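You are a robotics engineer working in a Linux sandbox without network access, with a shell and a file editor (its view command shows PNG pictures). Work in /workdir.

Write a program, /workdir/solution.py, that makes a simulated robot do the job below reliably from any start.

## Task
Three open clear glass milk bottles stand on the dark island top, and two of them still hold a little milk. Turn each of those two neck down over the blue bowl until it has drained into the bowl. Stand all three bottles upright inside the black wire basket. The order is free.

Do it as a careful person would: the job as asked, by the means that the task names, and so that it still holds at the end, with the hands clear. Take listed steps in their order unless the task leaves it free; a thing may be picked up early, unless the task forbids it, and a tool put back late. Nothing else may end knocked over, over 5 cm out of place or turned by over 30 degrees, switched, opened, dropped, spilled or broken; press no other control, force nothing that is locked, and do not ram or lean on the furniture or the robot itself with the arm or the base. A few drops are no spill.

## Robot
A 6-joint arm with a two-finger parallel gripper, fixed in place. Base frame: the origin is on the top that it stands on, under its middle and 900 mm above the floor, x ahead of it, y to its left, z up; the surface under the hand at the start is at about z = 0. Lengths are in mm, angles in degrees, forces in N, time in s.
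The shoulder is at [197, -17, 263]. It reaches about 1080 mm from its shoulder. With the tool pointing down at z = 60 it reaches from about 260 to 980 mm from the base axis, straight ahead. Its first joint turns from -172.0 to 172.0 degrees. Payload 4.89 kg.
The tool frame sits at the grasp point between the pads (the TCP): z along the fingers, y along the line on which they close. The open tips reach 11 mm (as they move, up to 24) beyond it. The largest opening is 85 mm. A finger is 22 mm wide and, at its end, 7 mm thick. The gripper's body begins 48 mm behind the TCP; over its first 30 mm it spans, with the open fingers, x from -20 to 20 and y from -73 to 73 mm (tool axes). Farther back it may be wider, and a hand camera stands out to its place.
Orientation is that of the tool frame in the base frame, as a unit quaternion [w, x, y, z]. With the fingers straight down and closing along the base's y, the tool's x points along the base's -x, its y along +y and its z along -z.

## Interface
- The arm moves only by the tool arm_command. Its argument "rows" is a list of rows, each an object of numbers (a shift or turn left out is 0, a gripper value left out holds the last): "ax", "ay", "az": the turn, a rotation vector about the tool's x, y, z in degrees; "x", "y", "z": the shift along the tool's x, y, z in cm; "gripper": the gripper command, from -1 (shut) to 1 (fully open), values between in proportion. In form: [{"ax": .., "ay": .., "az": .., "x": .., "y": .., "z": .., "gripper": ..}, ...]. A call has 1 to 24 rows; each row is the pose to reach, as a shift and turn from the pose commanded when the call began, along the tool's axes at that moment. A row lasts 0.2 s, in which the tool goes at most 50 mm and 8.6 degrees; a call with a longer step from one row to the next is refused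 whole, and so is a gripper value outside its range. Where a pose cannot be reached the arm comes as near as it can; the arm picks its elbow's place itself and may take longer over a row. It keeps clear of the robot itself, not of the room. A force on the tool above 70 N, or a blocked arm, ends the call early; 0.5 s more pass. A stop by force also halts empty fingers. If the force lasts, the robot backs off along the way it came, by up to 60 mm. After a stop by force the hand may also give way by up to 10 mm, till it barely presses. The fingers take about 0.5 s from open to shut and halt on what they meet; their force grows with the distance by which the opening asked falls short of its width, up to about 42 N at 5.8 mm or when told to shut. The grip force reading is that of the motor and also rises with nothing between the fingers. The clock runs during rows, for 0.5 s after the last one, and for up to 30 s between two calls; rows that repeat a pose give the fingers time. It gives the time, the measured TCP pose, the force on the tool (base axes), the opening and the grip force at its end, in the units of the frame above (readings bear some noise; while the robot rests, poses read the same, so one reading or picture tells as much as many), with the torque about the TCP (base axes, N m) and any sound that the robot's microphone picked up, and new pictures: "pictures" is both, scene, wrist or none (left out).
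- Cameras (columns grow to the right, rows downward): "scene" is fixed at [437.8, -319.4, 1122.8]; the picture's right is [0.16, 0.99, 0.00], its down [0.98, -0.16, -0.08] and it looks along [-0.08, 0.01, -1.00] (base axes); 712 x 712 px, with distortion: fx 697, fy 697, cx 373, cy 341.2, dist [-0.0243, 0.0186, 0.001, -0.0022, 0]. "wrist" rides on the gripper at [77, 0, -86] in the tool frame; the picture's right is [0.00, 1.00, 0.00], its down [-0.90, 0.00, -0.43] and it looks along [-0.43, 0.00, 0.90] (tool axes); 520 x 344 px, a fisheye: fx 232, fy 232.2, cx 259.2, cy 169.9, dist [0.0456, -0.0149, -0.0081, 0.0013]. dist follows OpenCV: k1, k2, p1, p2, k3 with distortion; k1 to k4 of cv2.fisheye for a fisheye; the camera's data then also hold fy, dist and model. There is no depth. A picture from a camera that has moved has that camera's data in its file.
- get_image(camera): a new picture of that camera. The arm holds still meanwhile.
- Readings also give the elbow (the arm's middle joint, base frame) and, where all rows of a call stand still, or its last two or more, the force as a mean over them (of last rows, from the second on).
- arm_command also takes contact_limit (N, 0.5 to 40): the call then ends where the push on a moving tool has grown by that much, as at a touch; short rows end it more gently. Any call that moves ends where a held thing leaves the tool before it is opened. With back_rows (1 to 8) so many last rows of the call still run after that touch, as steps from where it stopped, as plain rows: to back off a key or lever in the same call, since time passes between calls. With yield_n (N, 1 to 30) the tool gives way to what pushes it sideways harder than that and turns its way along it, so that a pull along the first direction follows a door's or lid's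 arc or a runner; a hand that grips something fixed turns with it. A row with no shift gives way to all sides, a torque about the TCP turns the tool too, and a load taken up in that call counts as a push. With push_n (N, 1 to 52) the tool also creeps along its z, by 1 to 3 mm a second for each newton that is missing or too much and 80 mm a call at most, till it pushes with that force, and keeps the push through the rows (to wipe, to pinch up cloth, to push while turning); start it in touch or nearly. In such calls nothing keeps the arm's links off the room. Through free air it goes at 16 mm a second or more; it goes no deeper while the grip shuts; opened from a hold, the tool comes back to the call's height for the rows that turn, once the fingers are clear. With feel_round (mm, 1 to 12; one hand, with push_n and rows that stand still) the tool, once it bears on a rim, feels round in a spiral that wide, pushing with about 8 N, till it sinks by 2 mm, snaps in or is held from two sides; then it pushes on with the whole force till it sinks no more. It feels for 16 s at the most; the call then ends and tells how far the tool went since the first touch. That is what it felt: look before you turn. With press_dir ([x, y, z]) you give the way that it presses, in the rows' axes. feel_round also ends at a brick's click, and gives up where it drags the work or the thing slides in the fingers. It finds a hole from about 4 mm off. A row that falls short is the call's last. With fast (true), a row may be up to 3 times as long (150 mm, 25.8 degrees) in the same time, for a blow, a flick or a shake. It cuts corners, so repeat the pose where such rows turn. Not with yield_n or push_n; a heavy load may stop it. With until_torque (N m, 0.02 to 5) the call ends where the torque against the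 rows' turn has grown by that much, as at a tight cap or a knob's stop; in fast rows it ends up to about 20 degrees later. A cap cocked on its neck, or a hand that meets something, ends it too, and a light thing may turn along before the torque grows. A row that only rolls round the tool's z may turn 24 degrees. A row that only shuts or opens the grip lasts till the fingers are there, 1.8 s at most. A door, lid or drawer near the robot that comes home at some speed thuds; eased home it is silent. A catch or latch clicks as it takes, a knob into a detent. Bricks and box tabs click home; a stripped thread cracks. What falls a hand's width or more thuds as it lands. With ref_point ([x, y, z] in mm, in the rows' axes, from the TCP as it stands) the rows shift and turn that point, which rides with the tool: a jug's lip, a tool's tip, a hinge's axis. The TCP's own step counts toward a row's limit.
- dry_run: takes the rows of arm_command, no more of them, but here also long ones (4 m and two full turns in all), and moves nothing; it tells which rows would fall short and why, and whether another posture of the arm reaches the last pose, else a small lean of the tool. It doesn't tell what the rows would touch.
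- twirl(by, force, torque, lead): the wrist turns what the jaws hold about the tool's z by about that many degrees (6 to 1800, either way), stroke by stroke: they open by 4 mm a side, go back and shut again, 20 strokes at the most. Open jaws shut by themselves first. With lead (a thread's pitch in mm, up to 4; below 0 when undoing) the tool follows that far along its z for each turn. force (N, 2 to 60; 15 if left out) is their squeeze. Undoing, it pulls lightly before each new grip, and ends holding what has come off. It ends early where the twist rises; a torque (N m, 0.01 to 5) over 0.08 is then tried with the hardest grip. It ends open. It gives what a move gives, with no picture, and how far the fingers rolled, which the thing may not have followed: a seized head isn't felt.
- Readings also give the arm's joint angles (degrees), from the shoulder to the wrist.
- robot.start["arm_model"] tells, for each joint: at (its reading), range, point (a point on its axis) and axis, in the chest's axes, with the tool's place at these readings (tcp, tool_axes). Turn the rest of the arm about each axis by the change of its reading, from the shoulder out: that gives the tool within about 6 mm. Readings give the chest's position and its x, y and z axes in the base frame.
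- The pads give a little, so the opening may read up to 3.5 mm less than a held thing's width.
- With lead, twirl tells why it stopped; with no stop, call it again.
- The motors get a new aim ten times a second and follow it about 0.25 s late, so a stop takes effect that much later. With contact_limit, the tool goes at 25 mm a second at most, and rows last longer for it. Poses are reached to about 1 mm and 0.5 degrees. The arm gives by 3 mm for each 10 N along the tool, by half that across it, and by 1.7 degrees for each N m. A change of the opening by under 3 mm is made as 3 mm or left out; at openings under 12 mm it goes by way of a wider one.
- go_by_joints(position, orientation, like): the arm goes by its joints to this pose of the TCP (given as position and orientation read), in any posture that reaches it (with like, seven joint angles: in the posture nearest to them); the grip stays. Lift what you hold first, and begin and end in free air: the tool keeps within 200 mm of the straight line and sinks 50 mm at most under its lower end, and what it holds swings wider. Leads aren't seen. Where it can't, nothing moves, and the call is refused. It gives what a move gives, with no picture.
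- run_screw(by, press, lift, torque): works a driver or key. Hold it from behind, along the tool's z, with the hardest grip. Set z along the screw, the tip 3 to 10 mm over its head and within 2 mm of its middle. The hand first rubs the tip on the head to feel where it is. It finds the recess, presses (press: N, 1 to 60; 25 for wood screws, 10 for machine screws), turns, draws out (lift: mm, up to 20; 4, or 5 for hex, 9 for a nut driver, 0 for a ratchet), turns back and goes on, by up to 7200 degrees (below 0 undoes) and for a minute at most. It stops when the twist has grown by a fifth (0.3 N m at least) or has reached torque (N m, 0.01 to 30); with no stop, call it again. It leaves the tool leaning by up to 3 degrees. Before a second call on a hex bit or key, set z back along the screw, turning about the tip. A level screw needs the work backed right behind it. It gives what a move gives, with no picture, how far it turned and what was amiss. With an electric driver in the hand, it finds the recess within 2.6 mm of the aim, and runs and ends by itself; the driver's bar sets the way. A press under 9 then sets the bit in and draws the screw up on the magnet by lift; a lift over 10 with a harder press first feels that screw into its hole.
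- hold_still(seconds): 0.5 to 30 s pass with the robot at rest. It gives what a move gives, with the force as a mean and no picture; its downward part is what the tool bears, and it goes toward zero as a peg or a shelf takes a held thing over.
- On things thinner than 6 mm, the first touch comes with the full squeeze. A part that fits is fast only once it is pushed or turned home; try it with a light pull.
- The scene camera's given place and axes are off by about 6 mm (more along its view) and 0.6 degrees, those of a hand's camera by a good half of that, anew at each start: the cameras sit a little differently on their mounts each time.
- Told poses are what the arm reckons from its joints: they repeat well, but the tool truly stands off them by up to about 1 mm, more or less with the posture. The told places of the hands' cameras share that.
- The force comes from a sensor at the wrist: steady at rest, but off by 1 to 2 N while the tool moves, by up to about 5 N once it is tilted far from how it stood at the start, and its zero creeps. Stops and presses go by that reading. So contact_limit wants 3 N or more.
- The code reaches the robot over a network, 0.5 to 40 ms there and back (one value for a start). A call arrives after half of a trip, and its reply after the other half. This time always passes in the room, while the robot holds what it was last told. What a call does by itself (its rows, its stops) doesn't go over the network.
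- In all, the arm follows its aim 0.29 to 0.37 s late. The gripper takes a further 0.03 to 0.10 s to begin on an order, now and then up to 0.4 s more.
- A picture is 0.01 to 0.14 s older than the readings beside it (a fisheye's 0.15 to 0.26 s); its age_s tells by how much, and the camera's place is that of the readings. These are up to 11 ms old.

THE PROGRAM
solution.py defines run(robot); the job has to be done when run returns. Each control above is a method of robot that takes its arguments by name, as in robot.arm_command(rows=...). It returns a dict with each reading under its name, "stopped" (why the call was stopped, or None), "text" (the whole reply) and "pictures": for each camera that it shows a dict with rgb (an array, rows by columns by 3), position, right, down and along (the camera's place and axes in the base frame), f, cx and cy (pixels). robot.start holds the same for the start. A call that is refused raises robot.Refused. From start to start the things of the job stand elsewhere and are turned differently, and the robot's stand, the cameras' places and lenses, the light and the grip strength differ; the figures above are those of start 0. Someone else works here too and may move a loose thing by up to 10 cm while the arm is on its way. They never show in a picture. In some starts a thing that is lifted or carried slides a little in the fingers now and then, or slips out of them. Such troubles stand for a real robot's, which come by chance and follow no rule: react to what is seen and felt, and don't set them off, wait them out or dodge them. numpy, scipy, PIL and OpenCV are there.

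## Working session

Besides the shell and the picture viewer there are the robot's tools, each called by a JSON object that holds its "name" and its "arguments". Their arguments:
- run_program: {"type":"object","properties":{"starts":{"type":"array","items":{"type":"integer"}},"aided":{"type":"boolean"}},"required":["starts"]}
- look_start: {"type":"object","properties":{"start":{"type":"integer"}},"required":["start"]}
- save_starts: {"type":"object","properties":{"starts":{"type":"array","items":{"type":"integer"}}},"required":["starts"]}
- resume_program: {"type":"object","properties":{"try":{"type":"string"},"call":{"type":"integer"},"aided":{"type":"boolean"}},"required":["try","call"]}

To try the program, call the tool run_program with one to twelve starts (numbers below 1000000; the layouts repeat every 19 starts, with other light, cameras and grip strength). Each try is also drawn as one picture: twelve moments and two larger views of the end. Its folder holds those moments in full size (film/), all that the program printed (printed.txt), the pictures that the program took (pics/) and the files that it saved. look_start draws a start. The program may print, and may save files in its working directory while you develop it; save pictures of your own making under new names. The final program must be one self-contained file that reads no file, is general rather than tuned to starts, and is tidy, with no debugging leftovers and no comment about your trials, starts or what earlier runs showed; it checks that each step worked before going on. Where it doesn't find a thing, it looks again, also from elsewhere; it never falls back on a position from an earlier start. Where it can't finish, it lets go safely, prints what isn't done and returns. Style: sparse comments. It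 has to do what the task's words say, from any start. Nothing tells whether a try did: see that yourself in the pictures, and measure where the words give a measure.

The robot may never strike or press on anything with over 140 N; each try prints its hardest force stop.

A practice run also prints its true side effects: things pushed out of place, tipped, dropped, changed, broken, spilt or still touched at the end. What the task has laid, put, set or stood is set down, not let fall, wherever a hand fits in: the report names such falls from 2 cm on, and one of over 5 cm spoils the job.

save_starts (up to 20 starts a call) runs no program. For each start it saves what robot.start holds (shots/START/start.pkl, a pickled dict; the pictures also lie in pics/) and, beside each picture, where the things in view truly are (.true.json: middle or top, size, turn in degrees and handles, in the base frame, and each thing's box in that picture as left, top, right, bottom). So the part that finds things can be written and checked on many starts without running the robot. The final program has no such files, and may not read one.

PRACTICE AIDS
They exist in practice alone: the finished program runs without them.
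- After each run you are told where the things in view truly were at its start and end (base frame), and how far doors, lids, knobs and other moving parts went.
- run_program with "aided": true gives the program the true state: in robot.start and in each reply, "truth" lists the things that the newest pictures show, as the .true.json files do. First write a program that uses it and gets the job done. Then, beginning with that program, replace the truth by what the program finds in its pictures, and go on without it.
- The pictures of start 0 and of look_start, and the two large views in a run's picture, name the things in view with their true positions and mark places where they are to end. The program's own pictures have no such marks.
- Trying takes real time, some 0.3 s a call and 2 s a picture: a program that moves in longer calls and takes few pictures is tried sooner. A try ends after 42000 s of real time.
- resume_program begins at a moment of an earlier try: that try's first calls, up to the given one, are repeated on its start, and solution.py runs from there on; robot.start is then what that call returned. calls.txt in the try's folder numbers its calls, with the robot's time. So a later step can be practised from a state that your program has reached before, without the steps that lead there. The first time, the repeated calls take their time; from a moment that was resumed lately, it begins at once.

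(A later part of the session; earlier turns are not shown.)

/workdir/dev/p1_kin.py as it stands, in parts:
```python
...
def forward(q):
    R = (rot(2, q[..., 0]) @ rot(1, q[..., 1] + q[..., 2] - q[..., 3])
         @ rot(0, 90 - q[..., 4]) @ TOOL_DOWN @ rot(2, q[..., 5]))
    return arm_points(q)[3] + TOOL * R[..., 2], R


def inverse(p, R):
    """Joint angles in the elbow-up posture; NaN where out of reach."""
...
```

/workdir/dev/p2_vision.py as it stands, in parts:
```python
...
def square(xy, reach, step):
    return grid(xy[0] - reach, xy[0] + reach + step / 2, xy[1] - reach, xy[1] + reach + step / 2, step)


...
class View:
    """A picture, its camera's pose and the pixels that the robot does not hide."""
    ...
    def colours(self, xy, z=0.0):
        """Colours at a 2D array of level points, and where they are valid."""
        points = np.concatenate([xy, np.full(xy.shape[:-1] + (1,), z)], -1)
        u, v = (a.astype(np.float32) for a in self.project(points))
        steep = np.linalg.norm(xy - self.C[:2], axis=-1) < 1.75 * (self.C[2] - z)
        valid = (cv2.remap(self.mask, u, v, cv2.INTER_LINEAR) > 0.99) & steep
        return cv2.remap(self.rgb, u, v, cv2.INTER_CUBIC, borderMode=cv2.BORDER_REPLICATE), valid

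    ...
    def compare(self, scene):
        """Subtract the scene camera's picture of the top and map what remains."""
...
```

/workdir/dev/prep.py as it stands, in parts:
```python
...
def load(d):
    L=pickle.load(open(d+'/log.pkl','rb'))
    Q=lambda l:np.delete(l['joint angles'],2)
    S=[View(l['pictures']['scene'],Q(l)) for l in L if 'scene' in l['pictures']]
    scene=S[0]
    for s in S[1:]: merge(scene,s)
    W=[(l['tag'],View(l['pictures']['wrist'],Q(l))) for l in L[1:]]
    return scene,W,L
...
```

```bash
cd /workdir/dev; cat p1_kin.py p2_vision.py
```

```text
"""Drain two glass milk bottles into the blue bowl and stand all three in the wire basket.

Glass and black wire hardly show on the dark granite, so each wrist picture is
laid over the scene camera's picture of the top: the granite cancels, and the
outlines of what stands on it remain. Bottles are held by the neck.
Lengths are in mm and angles in degrees, in the base frame.
"""
import itertools

import cv2
import numpy as np
from scipy.optimize import least_squares
from scipy.spatial.transform import Rotation

# Things
BOTTLE_Z, BOTTLE_R = np.array([(0, 36), (4, 37), (110, 37), (160, 22), (190, 22)], float).T
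BOTTLE_H = 190.0
BOWL_R, BOWL_H = 72.0, 59.0
BASKET_RIM, BASKET_H = (166.0, 118.0), 79.0
BASKET_FLOOR, BASKET_FLOOR_Z = (114.0, 82.0), 5.0

# Robot
AXIS = np.array([60.0, 0.0, 263.0])
UPPER, FORE, SIDE, WRIST, TOOL = 425.0, 392.0, 134.0, 100.0, 242.1
Q_MIN = np.array([-118, -60, 16, -58, 11, -171])
Q_MAX = np.array([118, 100, 152, 262, 166, 171])
TOOL_DOWN = np.diag([-1.0, 1.0, -1.0])
TOOL_LEVEL = np.array([[0, 0, 1], [0, -1, 0], [1, 0, 0]], float)
CAMERA_AT, CAMERA_LEAN = np.array([77.0, 0.0, -86.0]), 25.5


# ---------------------------------------------------------------- kinematics

def rot(axis, degrees):
    a = np.radians(np.asarray(degrees, float))
    i, j = (axis + 1) % 3, (axis + 2) % 3
    R = np.zeros(a.shape + (3, 3))
    R[..., axis, axis] = 1
    R[..., i, i] = R[..., j, j] = np.cos(a)
    R[..., j, i] = np.sin(a)
    R[..., i, j] = -np.sin(a)
    return R


def unit(degrees):
    a = np.radians(degrees)
    return np.stack([np.cos(a), np.sin(a)], -1)


def bearing(xy):
    return np.degrees(np.arctan2(xy[1] - AXIS[1], xy[0] - AXIS[0]))


def tool_axes(heading, pitch, roll=0.0):
    """Fingers toward heading, pitch below level; at roll 0 the camera is on top."""
    return rot(2, heading) @ rot(1, pitch) @ TOOL_LEVEL @ rot(2, roll)


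def arm_points(q):
    """Shoulder, elbow, first wrist joint and wrist centre, and the arm's sideways axis."""
    turn = rot(2, q[..., 0])
    out, side, up = turn[..., 0], turn[..., 1], turn[..., 2]
    a, b = np.radians(q[..., 1:2]), np.radians(q[..., 1:2] + q[..., 2:3])
    c = b - np.radians(q[..., 3:4])
    elbow = AXIS + UPPER * (np.sin(a) * out + np.cos(a) * up)
    wrist = elbow + FORE * (np.sin(b) * out + np.cos(b) * up)
    centre = wrist + SIDE * side + WRIST * (np.cos(c) * out - np.sin(c) * up)
    return AXIS + 0 * side, elbow, wrist, centre, side


def forward(q):
    R = (rot(2, q[..., 0]) @ rot(1, q[..., 1] + q[..., 2] - q[..., 3])
         @ rot(0, 90 - q[..., 4]) @ TOOL_DOWN @ rot(2, q[..., 5]))
    return arm_points(q)[3] + TOOL * R[..., 2], R


def inverse(p, R):
    """Joint angles in the elbow-up posture; NaN where out of reach."""
    c = p - TOOL * R[..., 2] - AXIS
    r = np.hypot(c[..., 0], c[..., 1])
    with np.errstate(invalid="ignore"):
        q1 = np.arctan2(c[..., 1], c[..., 0]) - np.arcsin(SIDE / r)
        M = rot(2, -np.degrees(q1)) @ R @ TOOL_DOWN
        lean = np.arctan2(M[..., 0, 2], M[..., 2, 2])
        u = np.sqrt(r * r - SIDE ** 2) - WRIST * np.cos(lean)
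        v = c[..., 2] + WRIST * np.sin(lean)
        q3 = np.arccos((u * u + v * v - UPPER ** 2 - FORE ** 2) / (2 * UPPER * FORE))
        q2 = np.arctan2(u, v) - np.arctan2(FORE * np.sin(q3), UPPER + FORE * np.cos(q3))
        q5 = np.arccos(np.clip(-M[..., 1, 2], -1, 1))
    q6 = -np.arctan2(M[..., 1, 0], M[..., 1, 1])
    return np.degrees(np.stack([q1, q2, q3, q2 + q3 - lean, q5, q6], -1))


def in_range(q):
    return ((q > Q_MIN) & (q < Q_MAX)).all(-1)


def arm_balls(q):
    """Balls (x, y, z, radius) around the arm's links, shoulder first."""
    shoulder, elbow, wrist, centre, side = arm_points(q)
    bend = wrist + SIDE * side
    links = [(shoulder, shoulder + 165 * side, 66, 4),
             (shoulder + 138 * side, elbow + 138 * side, 56, 10),
             (elbow + 165 * side, elbow - 15 * side, 66, 5),
             (elbow + 7 * side, wrist + 7 * side, 46, 11),
             (wrist - 12 * side, bend, 50, 5),
             (bend - 0.15 * (centre - bend), centre + 0.12 * (centre - bend), 50, 4)]
    return np.stack([np.concatenate([a + (b - a) * t, np.full(a.shape[:-1] + (1,), r)], -1)
                     for a, b, r, n in links for t in np.linspace(0, 1, n)], -2)


def hand_balls(opening):
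    """Balls around the hand, in the tool frame."""
    half = opening / 2
    balls = [(0, 0, z, 41) for z in (-115, -145, -175, -205)]
    balls += [(0, 0, -242, 52), (-40, 0, -90, 20), (-40, 0, -110, 20), (80, 0, -96, 22), (55, 0, -108, 16)]
    for s in (-1, 1):
        balls += [(0, s * (half + 6), z, 12) for z in (10, -5, -20)]
        balls += [(0, s * (half + 15), -35, 16), (0, s * (38 + half / 2), -60, 18),
                  (0, s * 55, -82, 20), (0, s * 20, -72, 25)]
    return np.array(balls, float)


def placed(balls, p, R):
    centres = p[..., None, :] + balls[:, :3] @ np.swapaxes(R, -1, -2)
    return np.concatenate([centres, np.broadcast_to(balls[:, 3:], centres.shape[:-1] + (1,))], -1)


# -------------------------------------------------------------------- cameras

RES = 1.5
AREA = (0, 1080, -960, 720)


def blur(image, sigma):
    return cv2.GaussianBlur(image, (0, 0), sigma)


def disc(radius):
    return cv2.getStructuringElement(cv2.MORPH_ELLIPSE, (2 * radius + 1,) * 2)


def grid(x0, x1, y0, y1, step):
    return np.stack(np.meshgrid(np.arange(x0, x1, step), np.arange(y0, y1, step), indexing="ij"), -1).astype(float)


def square(xy, reach, step):
    return grid(xy[0] - reach, xy[0] + reach + step / 2, xy[1] - reach, xy[1] + reach + step / 2, step)


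def lookup(image, rows, columns):
    """Bilinear lookup at arrays of any shape; zero outside."""
    shape, n = rows.shape, rows.size
    maps = [np.resize(a.astype(np.float32), (n // 1024 + 1, 1024)) for a in (columns, rows)]
    found = cv2.remap(image, *maps, cv2.INTER_LINEAR)
    return found.reshape((-1,) + image.shape[2:])[:n].reshape(shape + image.shape[2:])


class View:
    """A picture, its camera's pose and the pixels that the robot does not hide."""

    FINGER = np.array([(78, 198), (78, 260), (95, 305), (0, 310), (0, 350),
                       (260, 350), (260, 270), (160, 250), (115, 198)])

    def __init__(self, picture, q):
        self.lens = {k: picture[k] for k in ("f", "fy", "cx", "cy", "dist", "model")}
        axes = np.stack([picture["right"], picture["down"], picture["along"]], 1)
        self.told = np.array(picture["position"], float), Rotation.from_matrix(axes).as_matrix()
        self.C, self.R = self.told
        self.rgb = picture["rgb"].astype(np.float32)
        h, w = self.rgb.shape[:2]
        mask = np.zeros((h, w), np.uint8)
        mask[3:-3, 3:-3] = 1
        if picture["model"] == "fisheye":
            v, u = np.mgrid[:h, :w]
            mask[np.hypot(u - picture["cx"], v - picture["cy"]) > 250] = 0
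            for s in (-1, 1):
                cv2.fillPoly(mask, [(self.FINGER * [s, 1] + [w // 2, 0]).astype(np.int32)], 0)
        else:
            for ball in np.vstack([arm_balls(q), placed(hand_balls(85), *forward(q))]):
                depth = (ball[:3] - self.C) @ self.R[:, 2]
                u, v = self.project(ball[:3])
                if depth > ball[3] and max(abs(u), abs(v)) < 1e4:
                    cv2.circle(mask, (int(u), int(v)), int(1.1 * picture["f"] * (ball[3] + 16) / depth), 0, -1)
        self.mask = mask.astype(np.float32)

    def correct(self, x):
        """Shift (mm) and turn (degrees) the told pose along the camera's own axes."""
        C, R = self.told
        self.C, self.R = C + R @ x[:3], R @ Rotation.from_rotvec(x[3:], degrees=True).as_matrix()

    def project(self, points):
        x, y, z = np.moveaxis((points - self.C) @ self.R, -1, 0)
        k = self.lens["dist"]
        if self.lens["model"] == "fisheye":
            r = np.hypot(x, y) + 1e-9
            t = np.arctan2(r, z)
            s = t * np.polyval([k[3], k[2], k[1], k[0], 1], t * t) / r
            u, v = x * s, y * s
        else:
            x, y = x / z, y / z
            r2 = x * x + y * y
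            s = np.polyval([k[4], k[1], k[0], 1], r2)
            u = x * s + 2 * k[2] * x * y + k[3] * (r2 + 2 * x * x)
            v = y * s + k[2] * (r2 + 2 * y * y) + 2 * k[3] * x * y
        return self.lens["f"] * u + self.lens["cx"], self.lens["fy"] * v + self.lens["cy"]

    def colours(self, xy, z=0.0):
        """Colours at a 2D array of level points, and where they are valid."""
        points = np.concatenate([xy, np.full(xy.shape[:-1] + (1,), z)], -1)
        u, v = (a.astype(np.float32) for a in self.project(points))
        steep = np.linalg.norm(xy - self.C[:2], axis=-1) < 1.75 * (self.C[2] - z)
        valid = (cv2.remap(self.mask, u, v, cv2.INTER_LINEAR) > 0.99) & steep
        return cv2.remap(self.rgb, u, v, cv2.INTER_CUBIC, borderMode=cv2.BORDER_REPLICATE), valid

    def rays(self, xy):
        return (np.c_[xy, np.zeros(len(xy))] - self.C) @ self.R

    def ground(self, rays):
        d = rays @ self.R.T
        return self.C[:2] - d[:, :2] * self.C[2] / d[:, 2:]

    def behind(self, xy, z):
        """The point of the top that lies behind a point at height z."""
        return self.C[:2] + (xy - self.C[:2]) * (self.C[2] / (self.C[2] - z))

    def at(self, image, xy):
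        return lookup(image, (xy[..., 0] - self.origin[0]) / RES, (xy[..., 1] - self.origin[1]) / RES)

    def compare(self, scene):
        """Subtract the scene camera's picture of the top and map what remains."""
        xy = square(self.C, 560, RES)
        self.origin = xy[0, 0]
        seen, valid = self.colours(xy)
        known, known_valid = scene.colours(xy)
        valid = cv2.erode((valid & known_valid).astype(np.uint8), disc(3)) > 0
        seen = blur(seen, 0.7)

        # The fit takes up the cameras' different colours and sharpness.
        far = (((xy - self.C[:2]) ** 2).sum(-1, keepdims=True) / self.C[2] ** 2).astype(np.float32)
        fine, middle, coarse = (blur(known, s) for s in (0.9, 1.8, 3.2))
        detail = np.stack([(fine - middle)[..., 1], (middle - coarse)[..., 1], middle[..., 1]], -1)
        terms = np.concatenate([middle, np.ones_like(far), far, detail[..., :2], far * detail], -1)
        dark = valid & (known.max(-1) < 150) & (seen.max(-1) < 170)
        if dark.sum() < 2000:
            self.maps = np.zeros(valid.shape + (4,), np.float32)
            self.wire, self.bare = self.maps[..., :2].copy(), self.maps[..., 0].copy()
            return
        a, b = terms[dark][::7], seen[dark][::7]
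        use = np.ones(len(a), bool)
        for _ in range(5):
            fit = np.linalg.lstsq(a[use], b[use], rcond=None)[0]
            miss = np.abs(b - a @ fit).max(-1)
            use = miss < 1.5 * np.median(miss)
        expected = terms @ fit.astype(np.float32)
        rest = seen - expected

        gx, gy = cv2.Sobel(rest, -1, 0, 1), cv2.Sobel(rest, -1, 1, 0)
        xx, yy, xy = (gx * gx).sum(-1), (gy * gy).sum(-1), (gx * gy).sum(-1)
        total = xx + yy + 8 * np.percentile((xx + yy)[dark], 40)
        self.maps = np.stack([(xx - yy) / total, 2 * xy / total, (xx + yy) / total, np.ones_like(total)], -1)
        self.maps = (self.maps * valid[..., None]).astype(np.float32)

        red = blur(rest[..., 0], 0.8)
        xx, yy, xy = cv2.Sobel(red, -1, 0, 2), cv2.Sobel(red, -1, 2, 0), cv2.Sobel(red, -1, 1, 1)
        size = np.hypot(xx - yy, 2 * xy)
        weight = valid * (xx + yy > 0) / (size + 3 * np.percentile(size[dark], 40))
        self.wire = np.stack([(xx - yy) * weight, 2 * xy * weight], -1).astype(np.float32)

        pattern, left = (blur((blur(a[..., 0], 1) - blur(a[..., 0], 4)) ** 2, 3.5) for a in (expected, rest))
        self.bare = (valid & (left < 0.12 * pattern) & (pattern > 0.15 * np.median(pattern[dark]))).astype(np.float32)


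def speckles(view, xy):
    rgb, valid = view.colours(xy)
    grey = rgb @ np.float32([0.5, 0.4, 0.1])
    return blur(grey, 1.0) - blur(grey, 3.5), valid


def match_granite(scene, view, reach, half=16):
    """Rays of both cameras to the same patches of granite."""
    step = 2.0
    xy = square(view.C, 560, step)
    (a, a_valid), (b, b_valid) = speckles(scene, xy), speckles(view, xy)
    whole = cv2.erode((a_valid & b_valid).astype(np.uint8), np.ones((2 * half + 1,) * 2))
    n = int(reach / step)
    pairs = []
    for i, j in itertools.product(range(half + n, len(a) - half - n - 1, 18), repeat=2):
        patch = b[i - half:i + half + 1, j - half:j + half + 1]
        if not whole[i, j] or patch.std() > 12:
            continue
        around = a[i - half - n:i + half + n + 1, j - half - n:j + half + n + 1]
        c = cv2.matchTemplate(around, patch, cv2.TM_CCOEFF_NORMED)
        _, top, _, (v, u) = cv2.minMaxLoc(c)
        if top < 0.65 or min(u, v) == 0 or max(u, v) == 2 * n:
            continue
        below, above = np.array([c[u - 1, v], c[u, v - 1]]), np.array([c[u + 1, v], c[u, v + 1]])
        bend = 2 * top - below - above
        if bend.min() > 0.06:
            pairs.append((xy[i, j] + step * (np.array([u, v]) - n + (above - below) / (2 * bend)), xy[i, j]))
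    pairs = np.array(pairs).reshape(-1, 2, 2)
    return scene.rays(pairs[:, 0]), view.rays(pairs[:, 1])


SCENE_SLACK = np.array([8, 8, 12, 0.8, 0.8, 0.8])
MOUNT_SLACK = np.array([4, 4, 4, 0.5, 0.5, 0.5])
POSE_SLACK = np.array([0.6, 0.6, 0.6, 0.08, 0.08, 0.08])


def calibrate(scene, views):
    """Correct both cameras so that all views agree on the granite; returns the wrist mount's error."""
    slack = np.r_[SCENE_SLACK, MOUNT_SLACK, np.tile(POSE_SLACK, len(views))]
    x = np.zeros(len(slack))

    def misfit(x, matches):
        scene.correct(x[:6])
        for view, own in zip(views, x[12:].reshape(-1, 6)):
            view.correct(x[6:12] + own)
        gaps = [(scene.ground(a) - view.ground(b)).ravel() for view, (a, b) in zip(views, matches)]
        return np.concatenate(gaps + [x / slack])

    for reach in (44, 8):
        matches = [match_granite(scene, view, reach) for view in views]
        x = least_squares(misfit, x, args=(matches,), loss="soft_l1", x_scale=slack, max_nfev=20).x
        misfit(x, matches)
    return x[6:12]


def register(scene, view, mount):
    """Bring one more wrist view into line with the calibrated scene camera."""
    view.correct(mount)
    a, b = match_granite(scene, view, 12)

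    def misfit(x):
        view.correct(mount + x)
        return np.r_[(scene.ground(a) - view.ground(b)).ravel(), x / (2 * POSE_SLACK)]

    misfit(least_squares(misfit, np.zeros(6), loss="soft_l1", x_scale=POSE_SLACK, max_nfev=15).x)


def merge(scene, newer):
    """Take over what a newer scene picture shows."""
    both = (scene.mask * newer.mask > 0) & (scene.rgb.max(-1) < 150)
    gain = np.median(scene.rgb[both] + 5, 0) / np.median(newer.rgb[both] + 5, 0) if both.sum() > 1000 else 1
    share = np.where(scene.mask > 0, blur(cv2.erode(newer.mask, disc(10)), 4) * newer.mask, newer.mask)[..., None]
    scene.rgb = ((1 - share) * scene.rgb + share * gain * newer.rgb).astype(np.float32)
    scene.mask = np.maximum(scene.mask, newer.mask)
```

```bash
cd /workdir/dev; cat base.py ex2.py ex5.py prep.py det.py
```

```text
import pickle
import numpy as np, cv2
from scipy.spatial.transform import Rotation as Rot

R0=np.diag([-1.,1.,-1.])
BASE=np.array([60.,0.,263.]); A2,A3,D4,D5,D6=425.,392.,134.,100.,242.1
def rx(a): return Rot.from_euler('x',a,degrees=True).as_matrix()
def ry(a): return Rot.from_euler('y',a,degrees=True).as_matrix()
def rz(a): return Rot.from_euler('z',a,degrees=True).as_matrix()
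def fk(q):
    q1,q2,q3,q4,q5,q6=q
    s=lambda a:np.sin(np.radians(a)); c=lambda a:np.cos(np.radians(a))
    phi=q2+q3-q4
    R=rz(q1)@ry(phi)@rx(90-q5)@R0@rz(q6)
    loc=np.array([A2*s(q2)+A3*s(q2+q3)+D5*c(phi),D4,A2*c(q2)+A3*c(q2+q3)-D5*s(phi)])
    return BASE+rz(q1)@loc+D6*R[:,2],R
def ik(p,R):
    c=p-D6*R[:,2]-BASE
    r=np.hypot(c[0],c[1])
    if r<=D4: return None
    q1=np.degrees(np.arctan2(c[1],c[0])-np.arcsin(D4/r))
    M=rz(-q1)@R@R0
    beta=np.degrees(np.arcsin(np.clip(-M[1,2],-1,1)))
    phi=np.arctan2(M[0,2],M[2,2]); q6=-np.degrees(np.arctan2(M[1,0],M[1,1]))
    u=np.sqrt(r*r-D4*D4)-D5*np.cos(phi); v=c[2]+D5*np.sin(phi)
    k=(u*u+v*v-A2*A2-A3*A3)/(2*A2*A3)
    if abs(k)>1: return None
    q3=np.arccos(k); q2=np.arctan2(u,v)-np.arctan2(A3*np.sin(q3),A2+A3*k)
    return np.array([q1,np.degrees(q2),np.degrees(q3),np.degrees(q2+q3-phi),90-beta,q6])
def tool_R(az,pitch,roll=0):
    # z heads toward az, pitch below level; camera on top
    return rz(az)@ry(pitch-90)@rz(180)@R0@rz(180)@rz(0) if False else rz(az)@ry(pitch)@np.array([[0,0,1],[0,-1,0],[1,0,0.]])@rz(roll)
class Arm:
    def __init__(s,robot):
        s.robot=robot; s.take(robot.start); s.cp,s.cR=s.p.copy(),s.R.copy(); s.grip=1.; s.log=[]
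    def take(s,r):
        s.r=r; s.p=np.array(r['position'],float); w,x,y,z=r['orientation']; s.R=Rot.from_quat([x,y,z,w]).as_matrix()
        s.q=np.delete(np.array(r['joint angles'],float),2)
    def follow(s,poses,pictures=None,**kw):
        for i in range(0,len(poses),24):
            rows=[]
            for p,R in poses[i:i+24]:
                d=s.cR.T@(p-s.cp)/10; a=Rot.from_matrix(s.cR.T@R).as_rotvec(degrees=True)
                rows.append(dict(x=d[0],y=d[1],z=d[2],ax=a[0],ay=a[1],az=a[2],gripper=s.grip))
            k=dict(kw)
            if pictures and i+24>=len(poses): k['pictures']=pictures
            r=s.robot.arm_command(rows=[{a:float(b) for a,b in w.items()} for w in rows],**k); s.take(r)
            s.cp,s.cR=poses[min(i+24,len(poses))-1]
            if r['stopped']:
                print('STOP',r['text']); s.cp,s.cR=s.p.copy(),s.R.copy(); return r
        return r
    def line(s,p,R=None,step=40,turn=7,**kw):
        p=np.array(p,float); R=s.cR if R is None else R
        a=Rot.from_matrix(s.cR.T@R).as_rotvec()
        n=int(max(1,np.ceil(np.linalg.norm(p-s.cp)/step),np.ceil(np.degrees(np.linalg.norm(a))/turn)))
        return s.follow([(s.cp+(p-s.cp)*t,s.cR@Rot.from_rotvec(a*t).as_matrix()) for t in np.arange(1,n+1)/n],**kw)
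    def joint(s,p,R,**kw):
        q0=ik(s.cp,s.cR); q1=ik(np.array(p,float),R)
        for n in range(1,200):
            P=[fk(q0+(q1-q0)*t) for t in np.arange(0,n+1)/n]
            if all(np.linalg.norm(a[0]-b[0])<45 and Rot.from_matrix(a[1].T@b[1]).magnitude()<np.radians(7.5) for a,b in zip(P,P[1:])): break
        return s.follow(P[1:],**kw)
    def keep(s,tag,r=None):
        r=r or s.r
        s.log.append(dict(tag=tag,**{k:v for k,v in r.items()}))
    def dump(s): pickle.dump(s.log,open('log.pkl','wb'))
def sweep(A,a,b,step=40,turn=7,**kw):
    a,b=np.array(a,float),np.array(b,float)
    n=int(max(1,np.ceil(np.linalg.norm(b[:3]-a[:3])/step),np.ceil(np.abs(b[3:]-a[3:]).sum()/turn)))
    return A.follow([((c:=a+(b-a)*t)[:3],tool_R(*c[3:])) for t in np.arange(1,n+1)/n],**kw)
def project(cam,P):
    d=np.asarray(P,float)-cam['position']
    x,y,z=d@cam['right'],d@cam['down'],d@cam['along']
    k=cam['dist']
    if cam['model']=='fisheye':
        r=np.hypot(x,y)+1e-9; t=np.arctan2(r,z); t2=t*t
        s=t*(1+t2*(k[0]+t2*(k[1]+t2*(k[2]+t2*k[3]))))/r
        u,v=x*s,y*s
    else:
        x,y=x/z,y/z; r2=x*x+y*y; s=1+r2*(k[0]+r2*(k[1]+r2*k[4]))
        u=x*s+2*k[2]*x*y+k[3]*(r2+2*x*x); v=y*s+k[2]*(r2+2*y*y)+2*k[3]*x*y
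    return np.stack([cam['f']*u+cam['cx'],cam['fy']*v+cam['cy']],-1)
def run(robot):
    A=Arm(robot)
    def st(tag):
        r=A.r; print(tag,A.p,A.q,r['ft_force'],r['moment'],r['gripper_width'],r['finger_force'],r['clock']); A.keep(tag)
    x,y=470,-300
    c=[x+10,y-60,300,100,20,0]
    A.joint(c[:3],tool_R(*c[3:]))
    def go(d,**kw):
        nonlocal c
        sweep(A,c,d,**kw); c=list(d)
    go([x,y,230,100,20,0],pictures='wrist'); st('above')
    go([x,y,165,100,20,0],step=20,pictures='wrist'); st('at')
    A.take(robot.hold_still(seconds=1)); st('still')
    A.grip=-1; go(c,pictures='wrist'); st('shut')
    go([x,y,185,100,20,0],step=10); A.take(robot.hold_still(seconds=1)); st('lift')
    go([x,y,400,100,20,0],pictures='both'); st('up')
    go([390,-35,400,210,20,0],pictures='both'); st('over')
    s=-1
    go([390,-35,260,210,20,0]); A.take(robot.hold_still(seconds=1)); st('over2')
    go([390,-35,200,210,20,s*70],pictures='both'); st('70')
    for roll,z,pitch in [(80,185,20),(90,170,20),(100,160,20),(110,160,20),(125,160,18),(140,160,14),(160,165,10)]:
        go([390,-35,z,210,pitch,s*roll],turn=2,pictures='both'); st(f'r{roll}'); print(A.r['text'].split('\n')[-1])
    A.take(robot.hold_still(seconds=3)); st('held')
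    go([390,-35,200,210,20,s*70]); go([390,-35,260,210,20,0],pictures='both'); A.keep('back'); A.take(robot.hold_still(seconds=1)); st('back')
    go([390,-35,400,210,20,0])
    go([260,-610,400,30,20,0],pictures='both'); st('basket')
    go([260,-610,190,30,20,0],pictures='both'); st('low')
    go([260,-610,150,30,20,0],step=4,contact_limit=5); st('touch')
    A.grip=1; A.follow([(A.cp,A.cR)],pictures='both'); st('open')
    A.line(A.cp+[0,0,100],pictures='both'); st('clear')
    A.dump()
def ok(q): return q is not None and -115<q[0]<115 and 15<q[2]<150 and 12<q[4]<165 and abs(q[5])<170 and -55<q[3]<260
def campose(c,az):
    R=tool_R(az,64.5); return np.array(c,float)-R@np.array([77,0,-86.]),R
SURVEY=[(350,60,180),(620,48,110),(350,20,260),(640,22,180),(780,-8,70),(560,-6,260),(340,-20,100),(600,-33,180),(780,-42,70),(350,-62,250),(620,-62,110),(600,-82,180)]
def run(robot):
    A=Arm(robot); A.keep('start'); seen=[]
    def snap(tag,p='wrist'):
        A.follow([(A.cp,A.cR)],pictures=p); A.keep(tag); seen.extend(A.r['truth'])
    for i,(r,az,h) in enumerate(SURVEY):
        c=[60+r*np.cos(np.radians(az)),r*np.sin(np.radians(az)),450]
        A.joint(*campose(c,az+h)); snap('survey','both' if i in (0,1,9,11) else 'wrist')
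    k=np.array([t for t in seen if t['name']=='wire basket' and 'top' in t][-1]['top']); az=np.degrees(np.arctan2(k[1],k[0]-60))
    for h in (90,70,50,30):
        p,R=np.array([k[0],k[1],350]),tool_R(az+h,15)
        if ok(ik(p,R)) and ik(p,R)[2]>30: A.joint(p,R); snap('basket'); break
    B=[np.array(t['centre']) for t in A.r['truth'] if 'bottle' in t['name']] or []
    if len(B)<3: B=[np.array(t['centre']) for t in robot.start['truth'] if 'bottle' in t['name']]
    for i,b in enumerate(B):
        az=np.degrees(np.arctan2(b[1],b[0]-60))
        for h in ((160,130,110,90,70),(200,120,90,70),(100,80,60))[i]:
            R=tool_R(az+h,15); p=np.array([b[0],b[1],240])-70*np.array([np.cos(np.radians(az+h)),np.sin(np.radians(az+h)),0])
            if ok(ik(p+[0,0,120],R)) and ok(ik(p,R)) and ik(p,R)[2]>30:
                A.joint(p+[0,0,120],R); A.line(p); snap(f'pre{i}'); A.line(p+[0,0,120]); break
    A.dump()
import glob,os,pickle,time,sys
exec(open('p1_kin.py').read()+open('p2_vision.py').read())
def load(d):
    L=pickle.load(open(d+'/log.pkl','rb'))
    Q=lambda l:np.delete(l['joint angles'],2)
    S=[View(l['pictures']['scene'],Q(l)) for l in L if 'scene' in l['pictures']]
    scene=S[0]
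    for s in S[1:]: merge(scene,s)
    W=[(l['tag'],View(l['pictures']['wrist'],Q(l))) for l in L[1:]]
    return scene,W,L
if __name__=='__main__':
  for d in sorted(glob.glob('../runs/00[78]*')):
    scene,W,L=load(d); t=time.time()
    m=calibrate(scene,[v for tg,v in W if tg=='survey']); t=time.time()-t
    for tg,v in W:
        if tg!='survey': register(scene,v,m)
    T=[t for l in L for t in l['truth']]
    truth=dict(bottles=np.array([t['centre'][:2] for t in L[0]['truth'] if 'bottle' in t['name']]),bowl=np.array([t['centre'][:2] for t in T if t['name']=='soup bowl'][0]),basket=np.array([t['top'][:2]+[t['yaw']] for t in T if t['name']=='wire basket' and 'top' in t][0]),
      all={(t['name'],tuple(np.round(np.array(t['centre'])/10))):t for t in T if 'centre' in t})
    pickle.dump((scene.__dict__,[(g,v.__dict__) for g,v in W],truth),open('c_'+d[-2:]+'.pkl','wb'))
    print(d[-2:],m.round(1),round(t,1),len(truth['bottles']),end=' | ')
from vis import *
import glob
RES=1.5
X0,X1,Y0,Y1=0,1080,-960,720
G=grid(X0,X1,Y0,Y1,RES)
def sample(m,P,o):
    P=np.asarray(P); sh=P.shape[:-1]; P=P.reshape(-1,sh[-1],2) if len(sh)>1 else P.reshape(1,-1,2)
    r=cv2.remap(m,((P[...,1]-o[1])/RES).astype(np.float32),((P[...,0]-o[0])/RES).astype(np.float32),cv2.INTER_LINEAR)
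    return r.reshape(sh+m.shape[2:])
def compare(v,scene,span=560):
    g=grid(v.C[0]-span,v.C[0]+span,v.C[1]-span,v.C[1]+span,RES); v.o=g[0,0,:2]
    im,ok=v.ortho(g); ref,oks=scene.ortho(g); ok&=oks
    im=blur(im,.7)
    far=(((g-v.C)**2).sum(-1)/v.C[2]**2-1).astype(np.float32)[...,None]
    b=[blur(ref,s) for s in (.9,1.8,3.2)]
    d=[(b[0]-b[1])[...,1:2],(b[1]-b[2])[...,1:2]]
    A=np.concatenate([b[1],np.ones_like(far),far,far*b[1][...,1:2]]+d+[far*x for x in d],-1)
    dark=ok&(ref.max(-1)<150)&(im.max(-1)<170)
    a,y=A[::3,::3][dark[::3,::3]],im[::3,::3][dark[::3,::3]]
    w=np.ones(len(a),bool)
    for k in range(5):
        M=np.linalg.lstsq(a[w],y[w],rcond=None)[0]; r=np.abs(y-a@M).max(-1); w=r<1.5*np.median(r)
    pred=A@M.astype(np.float32); e=im-pred
    gx,gy=cv2.Sobel(e,-1,0,1,scale=1/8),cv2.Sobel(e,-1,1,0,scale=1/8)
    xx,yy,xy=(gx*gx).sum(-1),(gy*gy).sum(-1),(gx*gy).sum(-1)
    noise=np.percentile((xx+yy)[dark],40)
    ok=cv2.erode(ok.astype(np.uint8),np.ones((5,5)))>0
    v.edge=np.stack([xx-yy,2*xy],-1)/(xx+yy+8*noise)[...,None]*ok[...,None]; v.edge=v.edge.astype(np.float32)
    v.ok=ok.astype(np.float32); v.e=e; v.im=im; v.pred=pred; v.noise=noise
def drop(v,P,z): return v.C[:2]+(P-v.C[:2])*(v.C[2]/(v.C[2]-z))
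PROFILE=np.array([(0,35),(4,37),(105,37),(157,22),(190,22)],float)
def outline(v,xy):
    # ground points and normals of a bottle's outline
    d=xy-v.C[:2]; D=np.linalg.norm(d,axis=-1,keepdims=True)+1e-6; u=d/D; t=u[...,::-1]*[-1,1]
    P=[];N=[];Wt=[]
    for z in np.arange(8,186,9.):
        r=np.interp(z,*PROFILE.T); dr=np.interp(z+.5,*PROFILE.T)-np.interp(z-.5,*PROFILE.T)
        c=-(r+dr*(v.C[2]-z))/D; good=np.abs(c)<.95; c=np.clip(c,-1,1); s=np.sqrt(1-c*c)
        for sg in (-1,1):
            n=c*u+sg*s*t; P.append(drop(v,xy+r*n,z)); N.append(n); Wt.append(good[...,0]*np.minimum(1,s*D/(v.C[2]-z)/.7)[...,0])
    for a in np.radians(np.arange(0,360,15.)):
        n=np.broadcast_to([np.cos(a),np.sin(a)],xy.shape); P.append(drop(v,xy+22*n,190)); N.append(n); Wt.append(np.ones(xy.shape[:-1]))
    return np.stack(P,-2),np.stack(N,-2),np.stack(Wt,-1)
def along(v,P,N):
    e=sample(v.edge,P,v.o)
    return e[...,0]*(N[...,0]**2-N[...,1]**2)+e[...,1]*2*N[...,0]*N[...,1],sample(v.ok,P,v.o)
def bottle_score(views,xy):
    S=0;Wt=20
    for v in views:
        P,N,w=outline(v,xy); s,ok=along(v,P,N); S=S+(s*w).sum(-1); Wt=Wt+(w*ok).sum(-1)
    return S/Wt
def refine(views,xy,reach=9):
    for r,st in ((reach,1.5),(1.5,.5)):
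        c=(xy+np.mgrid[-r:r+.01:st,-r:r+.01:st].reshape(2,-1).T); s=bottle_score(views,c); xy=c[s.argmax()]
    return xy,s.max()
def sweep_edges(views,z,g):
    E=sum(sample(v.edge,drop(v,g,z),v.o) for v in views); n=sum(sample(v.ok,drop(v,g,z),v.o) for v in views)
    return E/(n+1)[...,None]
def ring_kernel(a,b,yaw):
    t=np.linspace(0,2*np.pi,1500,endpoint=False); R=rz(yaw)[:2,:2]
    P=np.c_[a*np.cos(t),b*np.sin(t)]@R.T; N=np.c_[b*np.cos(t),a*np.sin(t)]@R.T; th=2*np.arctan2(N[:,1],N[:,0])
    h=int(max(a,b)/RES)+3; K=np.zeros((2*h+1,2*h+1,2),np.float32); ij=np.round(P/RES).astype(int)+h
    np.add.at(K,(ij[:,0],ij[:,1]),np.c_[np.cos(th),np.sin(th)]/len(t)); return blur(K,.7)
def correlate(E,K): return sum(cv2.filter2D(E[...,i],-1,K[...,i],borderType=cv2.BORDER_CONSTANT) for i in (0,1))
def peaks(m,n,r):
    m=m.copy(); out=[]
    for k in range(n):
        i,j=np.unravel_index(m.argmax(),m.shape); out.append((G[i,j,:2],m[i,j])); cv2.circle(m,(int(j),int(i)),int(r/RES),-9,-1)
    return out
if __name__=='__main__':
  for f in sorted(glob.glob('c_*.pkl')):
    scene,W,truth=pickle.load(open(f,'rb')); t=time.time()
    for tg,v in W: compare(v,scene)
    S=[v for tg,v in W if tg=='survey']; t1=time.time()
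    m=correlate(sweep_edges(S,190,G[...,:2]),ring_kernel(22,22,0))
    C=[refine(S,p,6)+(s,) for p,s in peaks(m,25,25)]; C.sort(key=lambda c:-c[1])
    print(f,round(t1-t,1),round(time.time()-t1,1),round(np.median([v.noise for v in S]),2))
    for xy,s,s0 in C[:5]:
        d=xy-truth['bottles']; k=np.linalg.norm(d,axis=1).argmin()
        if np.linalg.norm(d[k])<10:
            o=[]
            for tg in ('near','pre'):
                vs=[v for g,v in W if g==f'{tg}{k}']
                if vs: p,sc=refine(vs,xy); o+=[tg,(p-truth['bottles'][k]).round(1),round(sc,2)]
            print('  ',k,d[k].round(1),round(s,2),round(s0,2),*o)
        else: print('   x',xy.round(),round(s,2),round(s0,2))
```

View /workdir/start0/pics/000_scene.png

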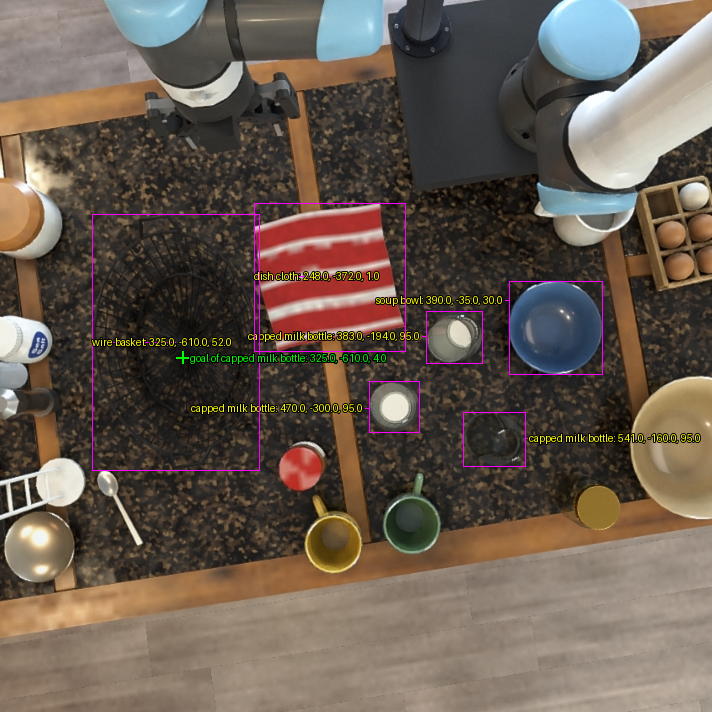

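```bash
cd /workdir/dev; cat > lib.py <<'EOF'
import glob,os,pickle,time,sys
exec(''.join(open(f).read() for f in sorted(glob.glob('/workdir/dev/p[0-9]_*.py'))))
def mk(d):
    v=View.__new__(View); v.__dict__.update(d); return v
def cache(n,compare=True):
    s,W,T=pickle.load(open(f'/workdir/dev/c_{n}.pkl','rb')); s=mk(s); W=[(g,mk(v)) for g,v in W]
    if compare:
        for g,v in W: v.compare(s)
    return s,W,T
EOF
cat > t1.py <<'EOF'
from lib import *
t=time.time(); s,W,T=cache(19); print(time.time()-t,T['bottles'],T['bowl'],T['basket'])
for k,t in list(T['all'].items())[:40]: print(t['name'],t['centre'],t.get('size'),t.get('yaw'))
v=W[5][1]; seen,_=v.colours(square(v.C,560,RES))
a=np.hstack([np.clip(seen*1.5,0,255),np.repeat(v.maps[...,2:3]*255,3,-1),np.repeat(v.bare[...,None]*255,3,-1)])
cv2.imwrite('a.png',a[...,::-1].astype(np.uint8))
q=np.array([-30,10,100,90,70,20.]); print(inverse(*forward(q)))
EOF
python t1.py
```

```text
5.078356504440308 [[ 383. -194.]
 [ 470. -300.]
 [ 541. -160.]] [390. -35.] [ 325. -610. -180.]
capped milk bottle [383.0, -194.0, 95.0] [74.0, 74.0, 190.0] -90.0
soup bowl [390.0, -35.0, 30.0] [144.0, 137.0, 59.0] 106.0
capped milk bottle [470.0, -300.0, 95.0] [74.0, 74.0, 190.0] -180.0
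capped milk bottle [541.0, -160.0, 95.0] [74.0, 74.0, 190.0] 82.0
jar lid [660.0, -30.0, 99.0] [63.0, 62.0, 15.0] -180.0
batter bowl [600.0, 140.0, 46.0] [210.0, 200.0, 91.0] -180.0
empty jar [660.0, -30.0, 52.0] [74.0, 74.0, 103.0] -180.0
egg [324.0, 183.0, 36.0] [43.0, 43.0, 56.0] -176.0
milk jug [216.0, 29.0, 60.0] [139.0, 96.0, 120.0] -100.0
egg [320.0, 235.0, 36.0] [43.0, 43.0, 56.0] -176.0
egg [272.0, 179.0, 36.0] [43.0, 43.0, 56.0] -176.0
egg [268.0, 231.0, 36.0] [43.0, 43.0, 56.0] -176.0
egg [216.0, 227.0, 36.0] [43.0, 43.0, 56.0] -176.0
small egg rack [270.0, 205.0, 18.0] [164.0, 112.0, 36.0] -176.0
omelette pan [470.0, 430.0, 43.0] [400.0, 280.0, 85.0] 0.0
breakfast cup [634.0, -294.0, 33.0] [120.0, 82.0, 66.0] 160.0
breakfast cup [643.0, -424.0, 33.0] [120.0, 82.0, 66.0] -165.0
dish cloth [248.0, -372.0, 1.0] None None
preserve jar [540.0, -450.0, 46.0] [68.0, 68.0, 92.0] -110.0
teaspoon [566.0, -750.0, 3.0] [131.0, 29.0, 6.0] -160.0
spoon stand [511.0, -840.0, 135.0] [76.0, 76.0, 270.0] -180.0
wire basket [325.0, -610.0, 52.0] [380.0, 233.0, 105.0] -180.0
pepper mill top [381.0, -850.0, 118.0] None None
salt jar lid [281.0, -860.0, 99.0] [60.0, 59.0, 15.0] 155.0
salt shaker lid [331.0, -895.0, 130.0] [48.0, 48.0, 40.0] -180.0
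pepper mill [381.0, -850.0, 50.0] [46.0, 46.0, 100.0] -180.0
salt jar [281.0, -860.0, 52.0] [70.0, 70.0, 103.0] 155.0
salt shaker [331.0, -895.0, 55.0] [44.0, 44.0, 110.0] -180.0
sugar pot lid [92.0, -840.0, 78.0] [112.0, 112.0, 32.0] -180.0
sugar pot [92.0, -840.0, 34.0] [114.0, 109.0, 68.0] -180.0
[-30.  10. 100.  90.  70.  20.]
```

View /workdir/dev/a.png

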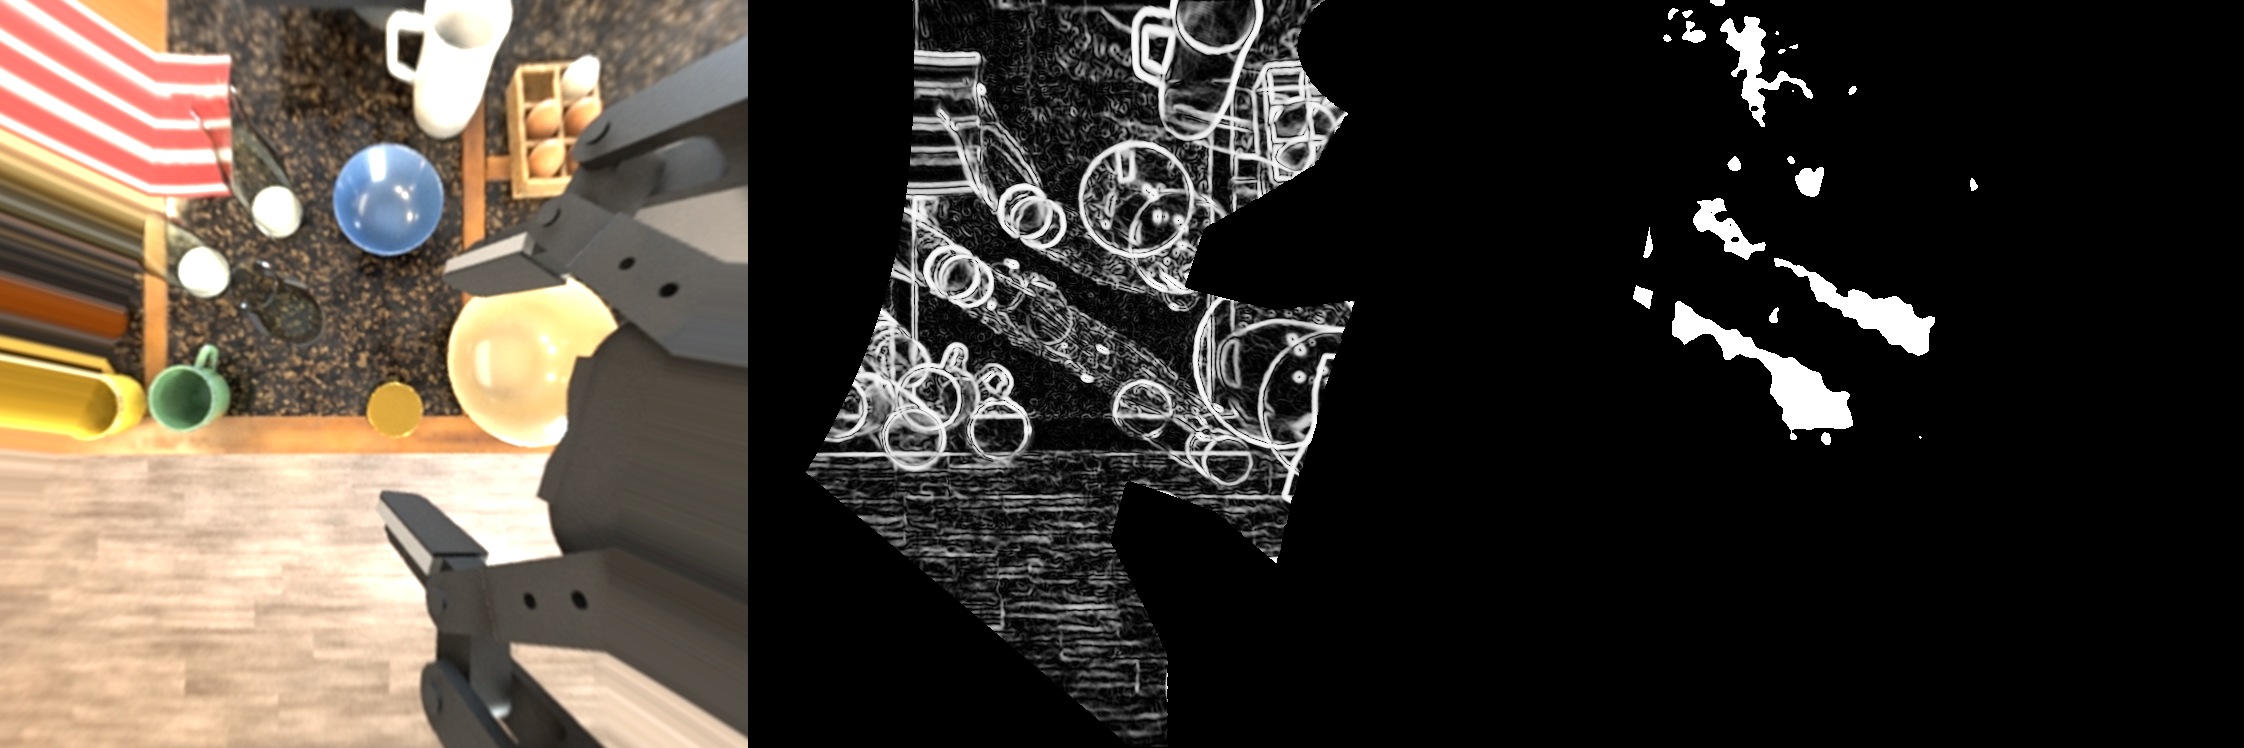

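```bash
cd /workdir/dev; cat > t1.py <<'EOF'
from lib import *
s,W,T=cache(19,False)
L=pickle.load(open('../runs/007_start19/log.pkl','rb'))
S=[l['pictures']['scene']['rgb'] for l in L if 'scene' in l['pictures']]
a=np.vstack([np.hstack(S[:3]),np.hstack(S[3:5]+[s.rgb*s.mask[...,None]])]).astype(np.float32)
cv2.imwrite('a.png',cv2.resize(np.clip(a*1.3,0,255)[...,::-1].astype(np.uint8),None,fx=.8,fy=.8,interpolation=cv2.INTER_AREA))
EOF
python t1.py
```

```text
(no output)
```

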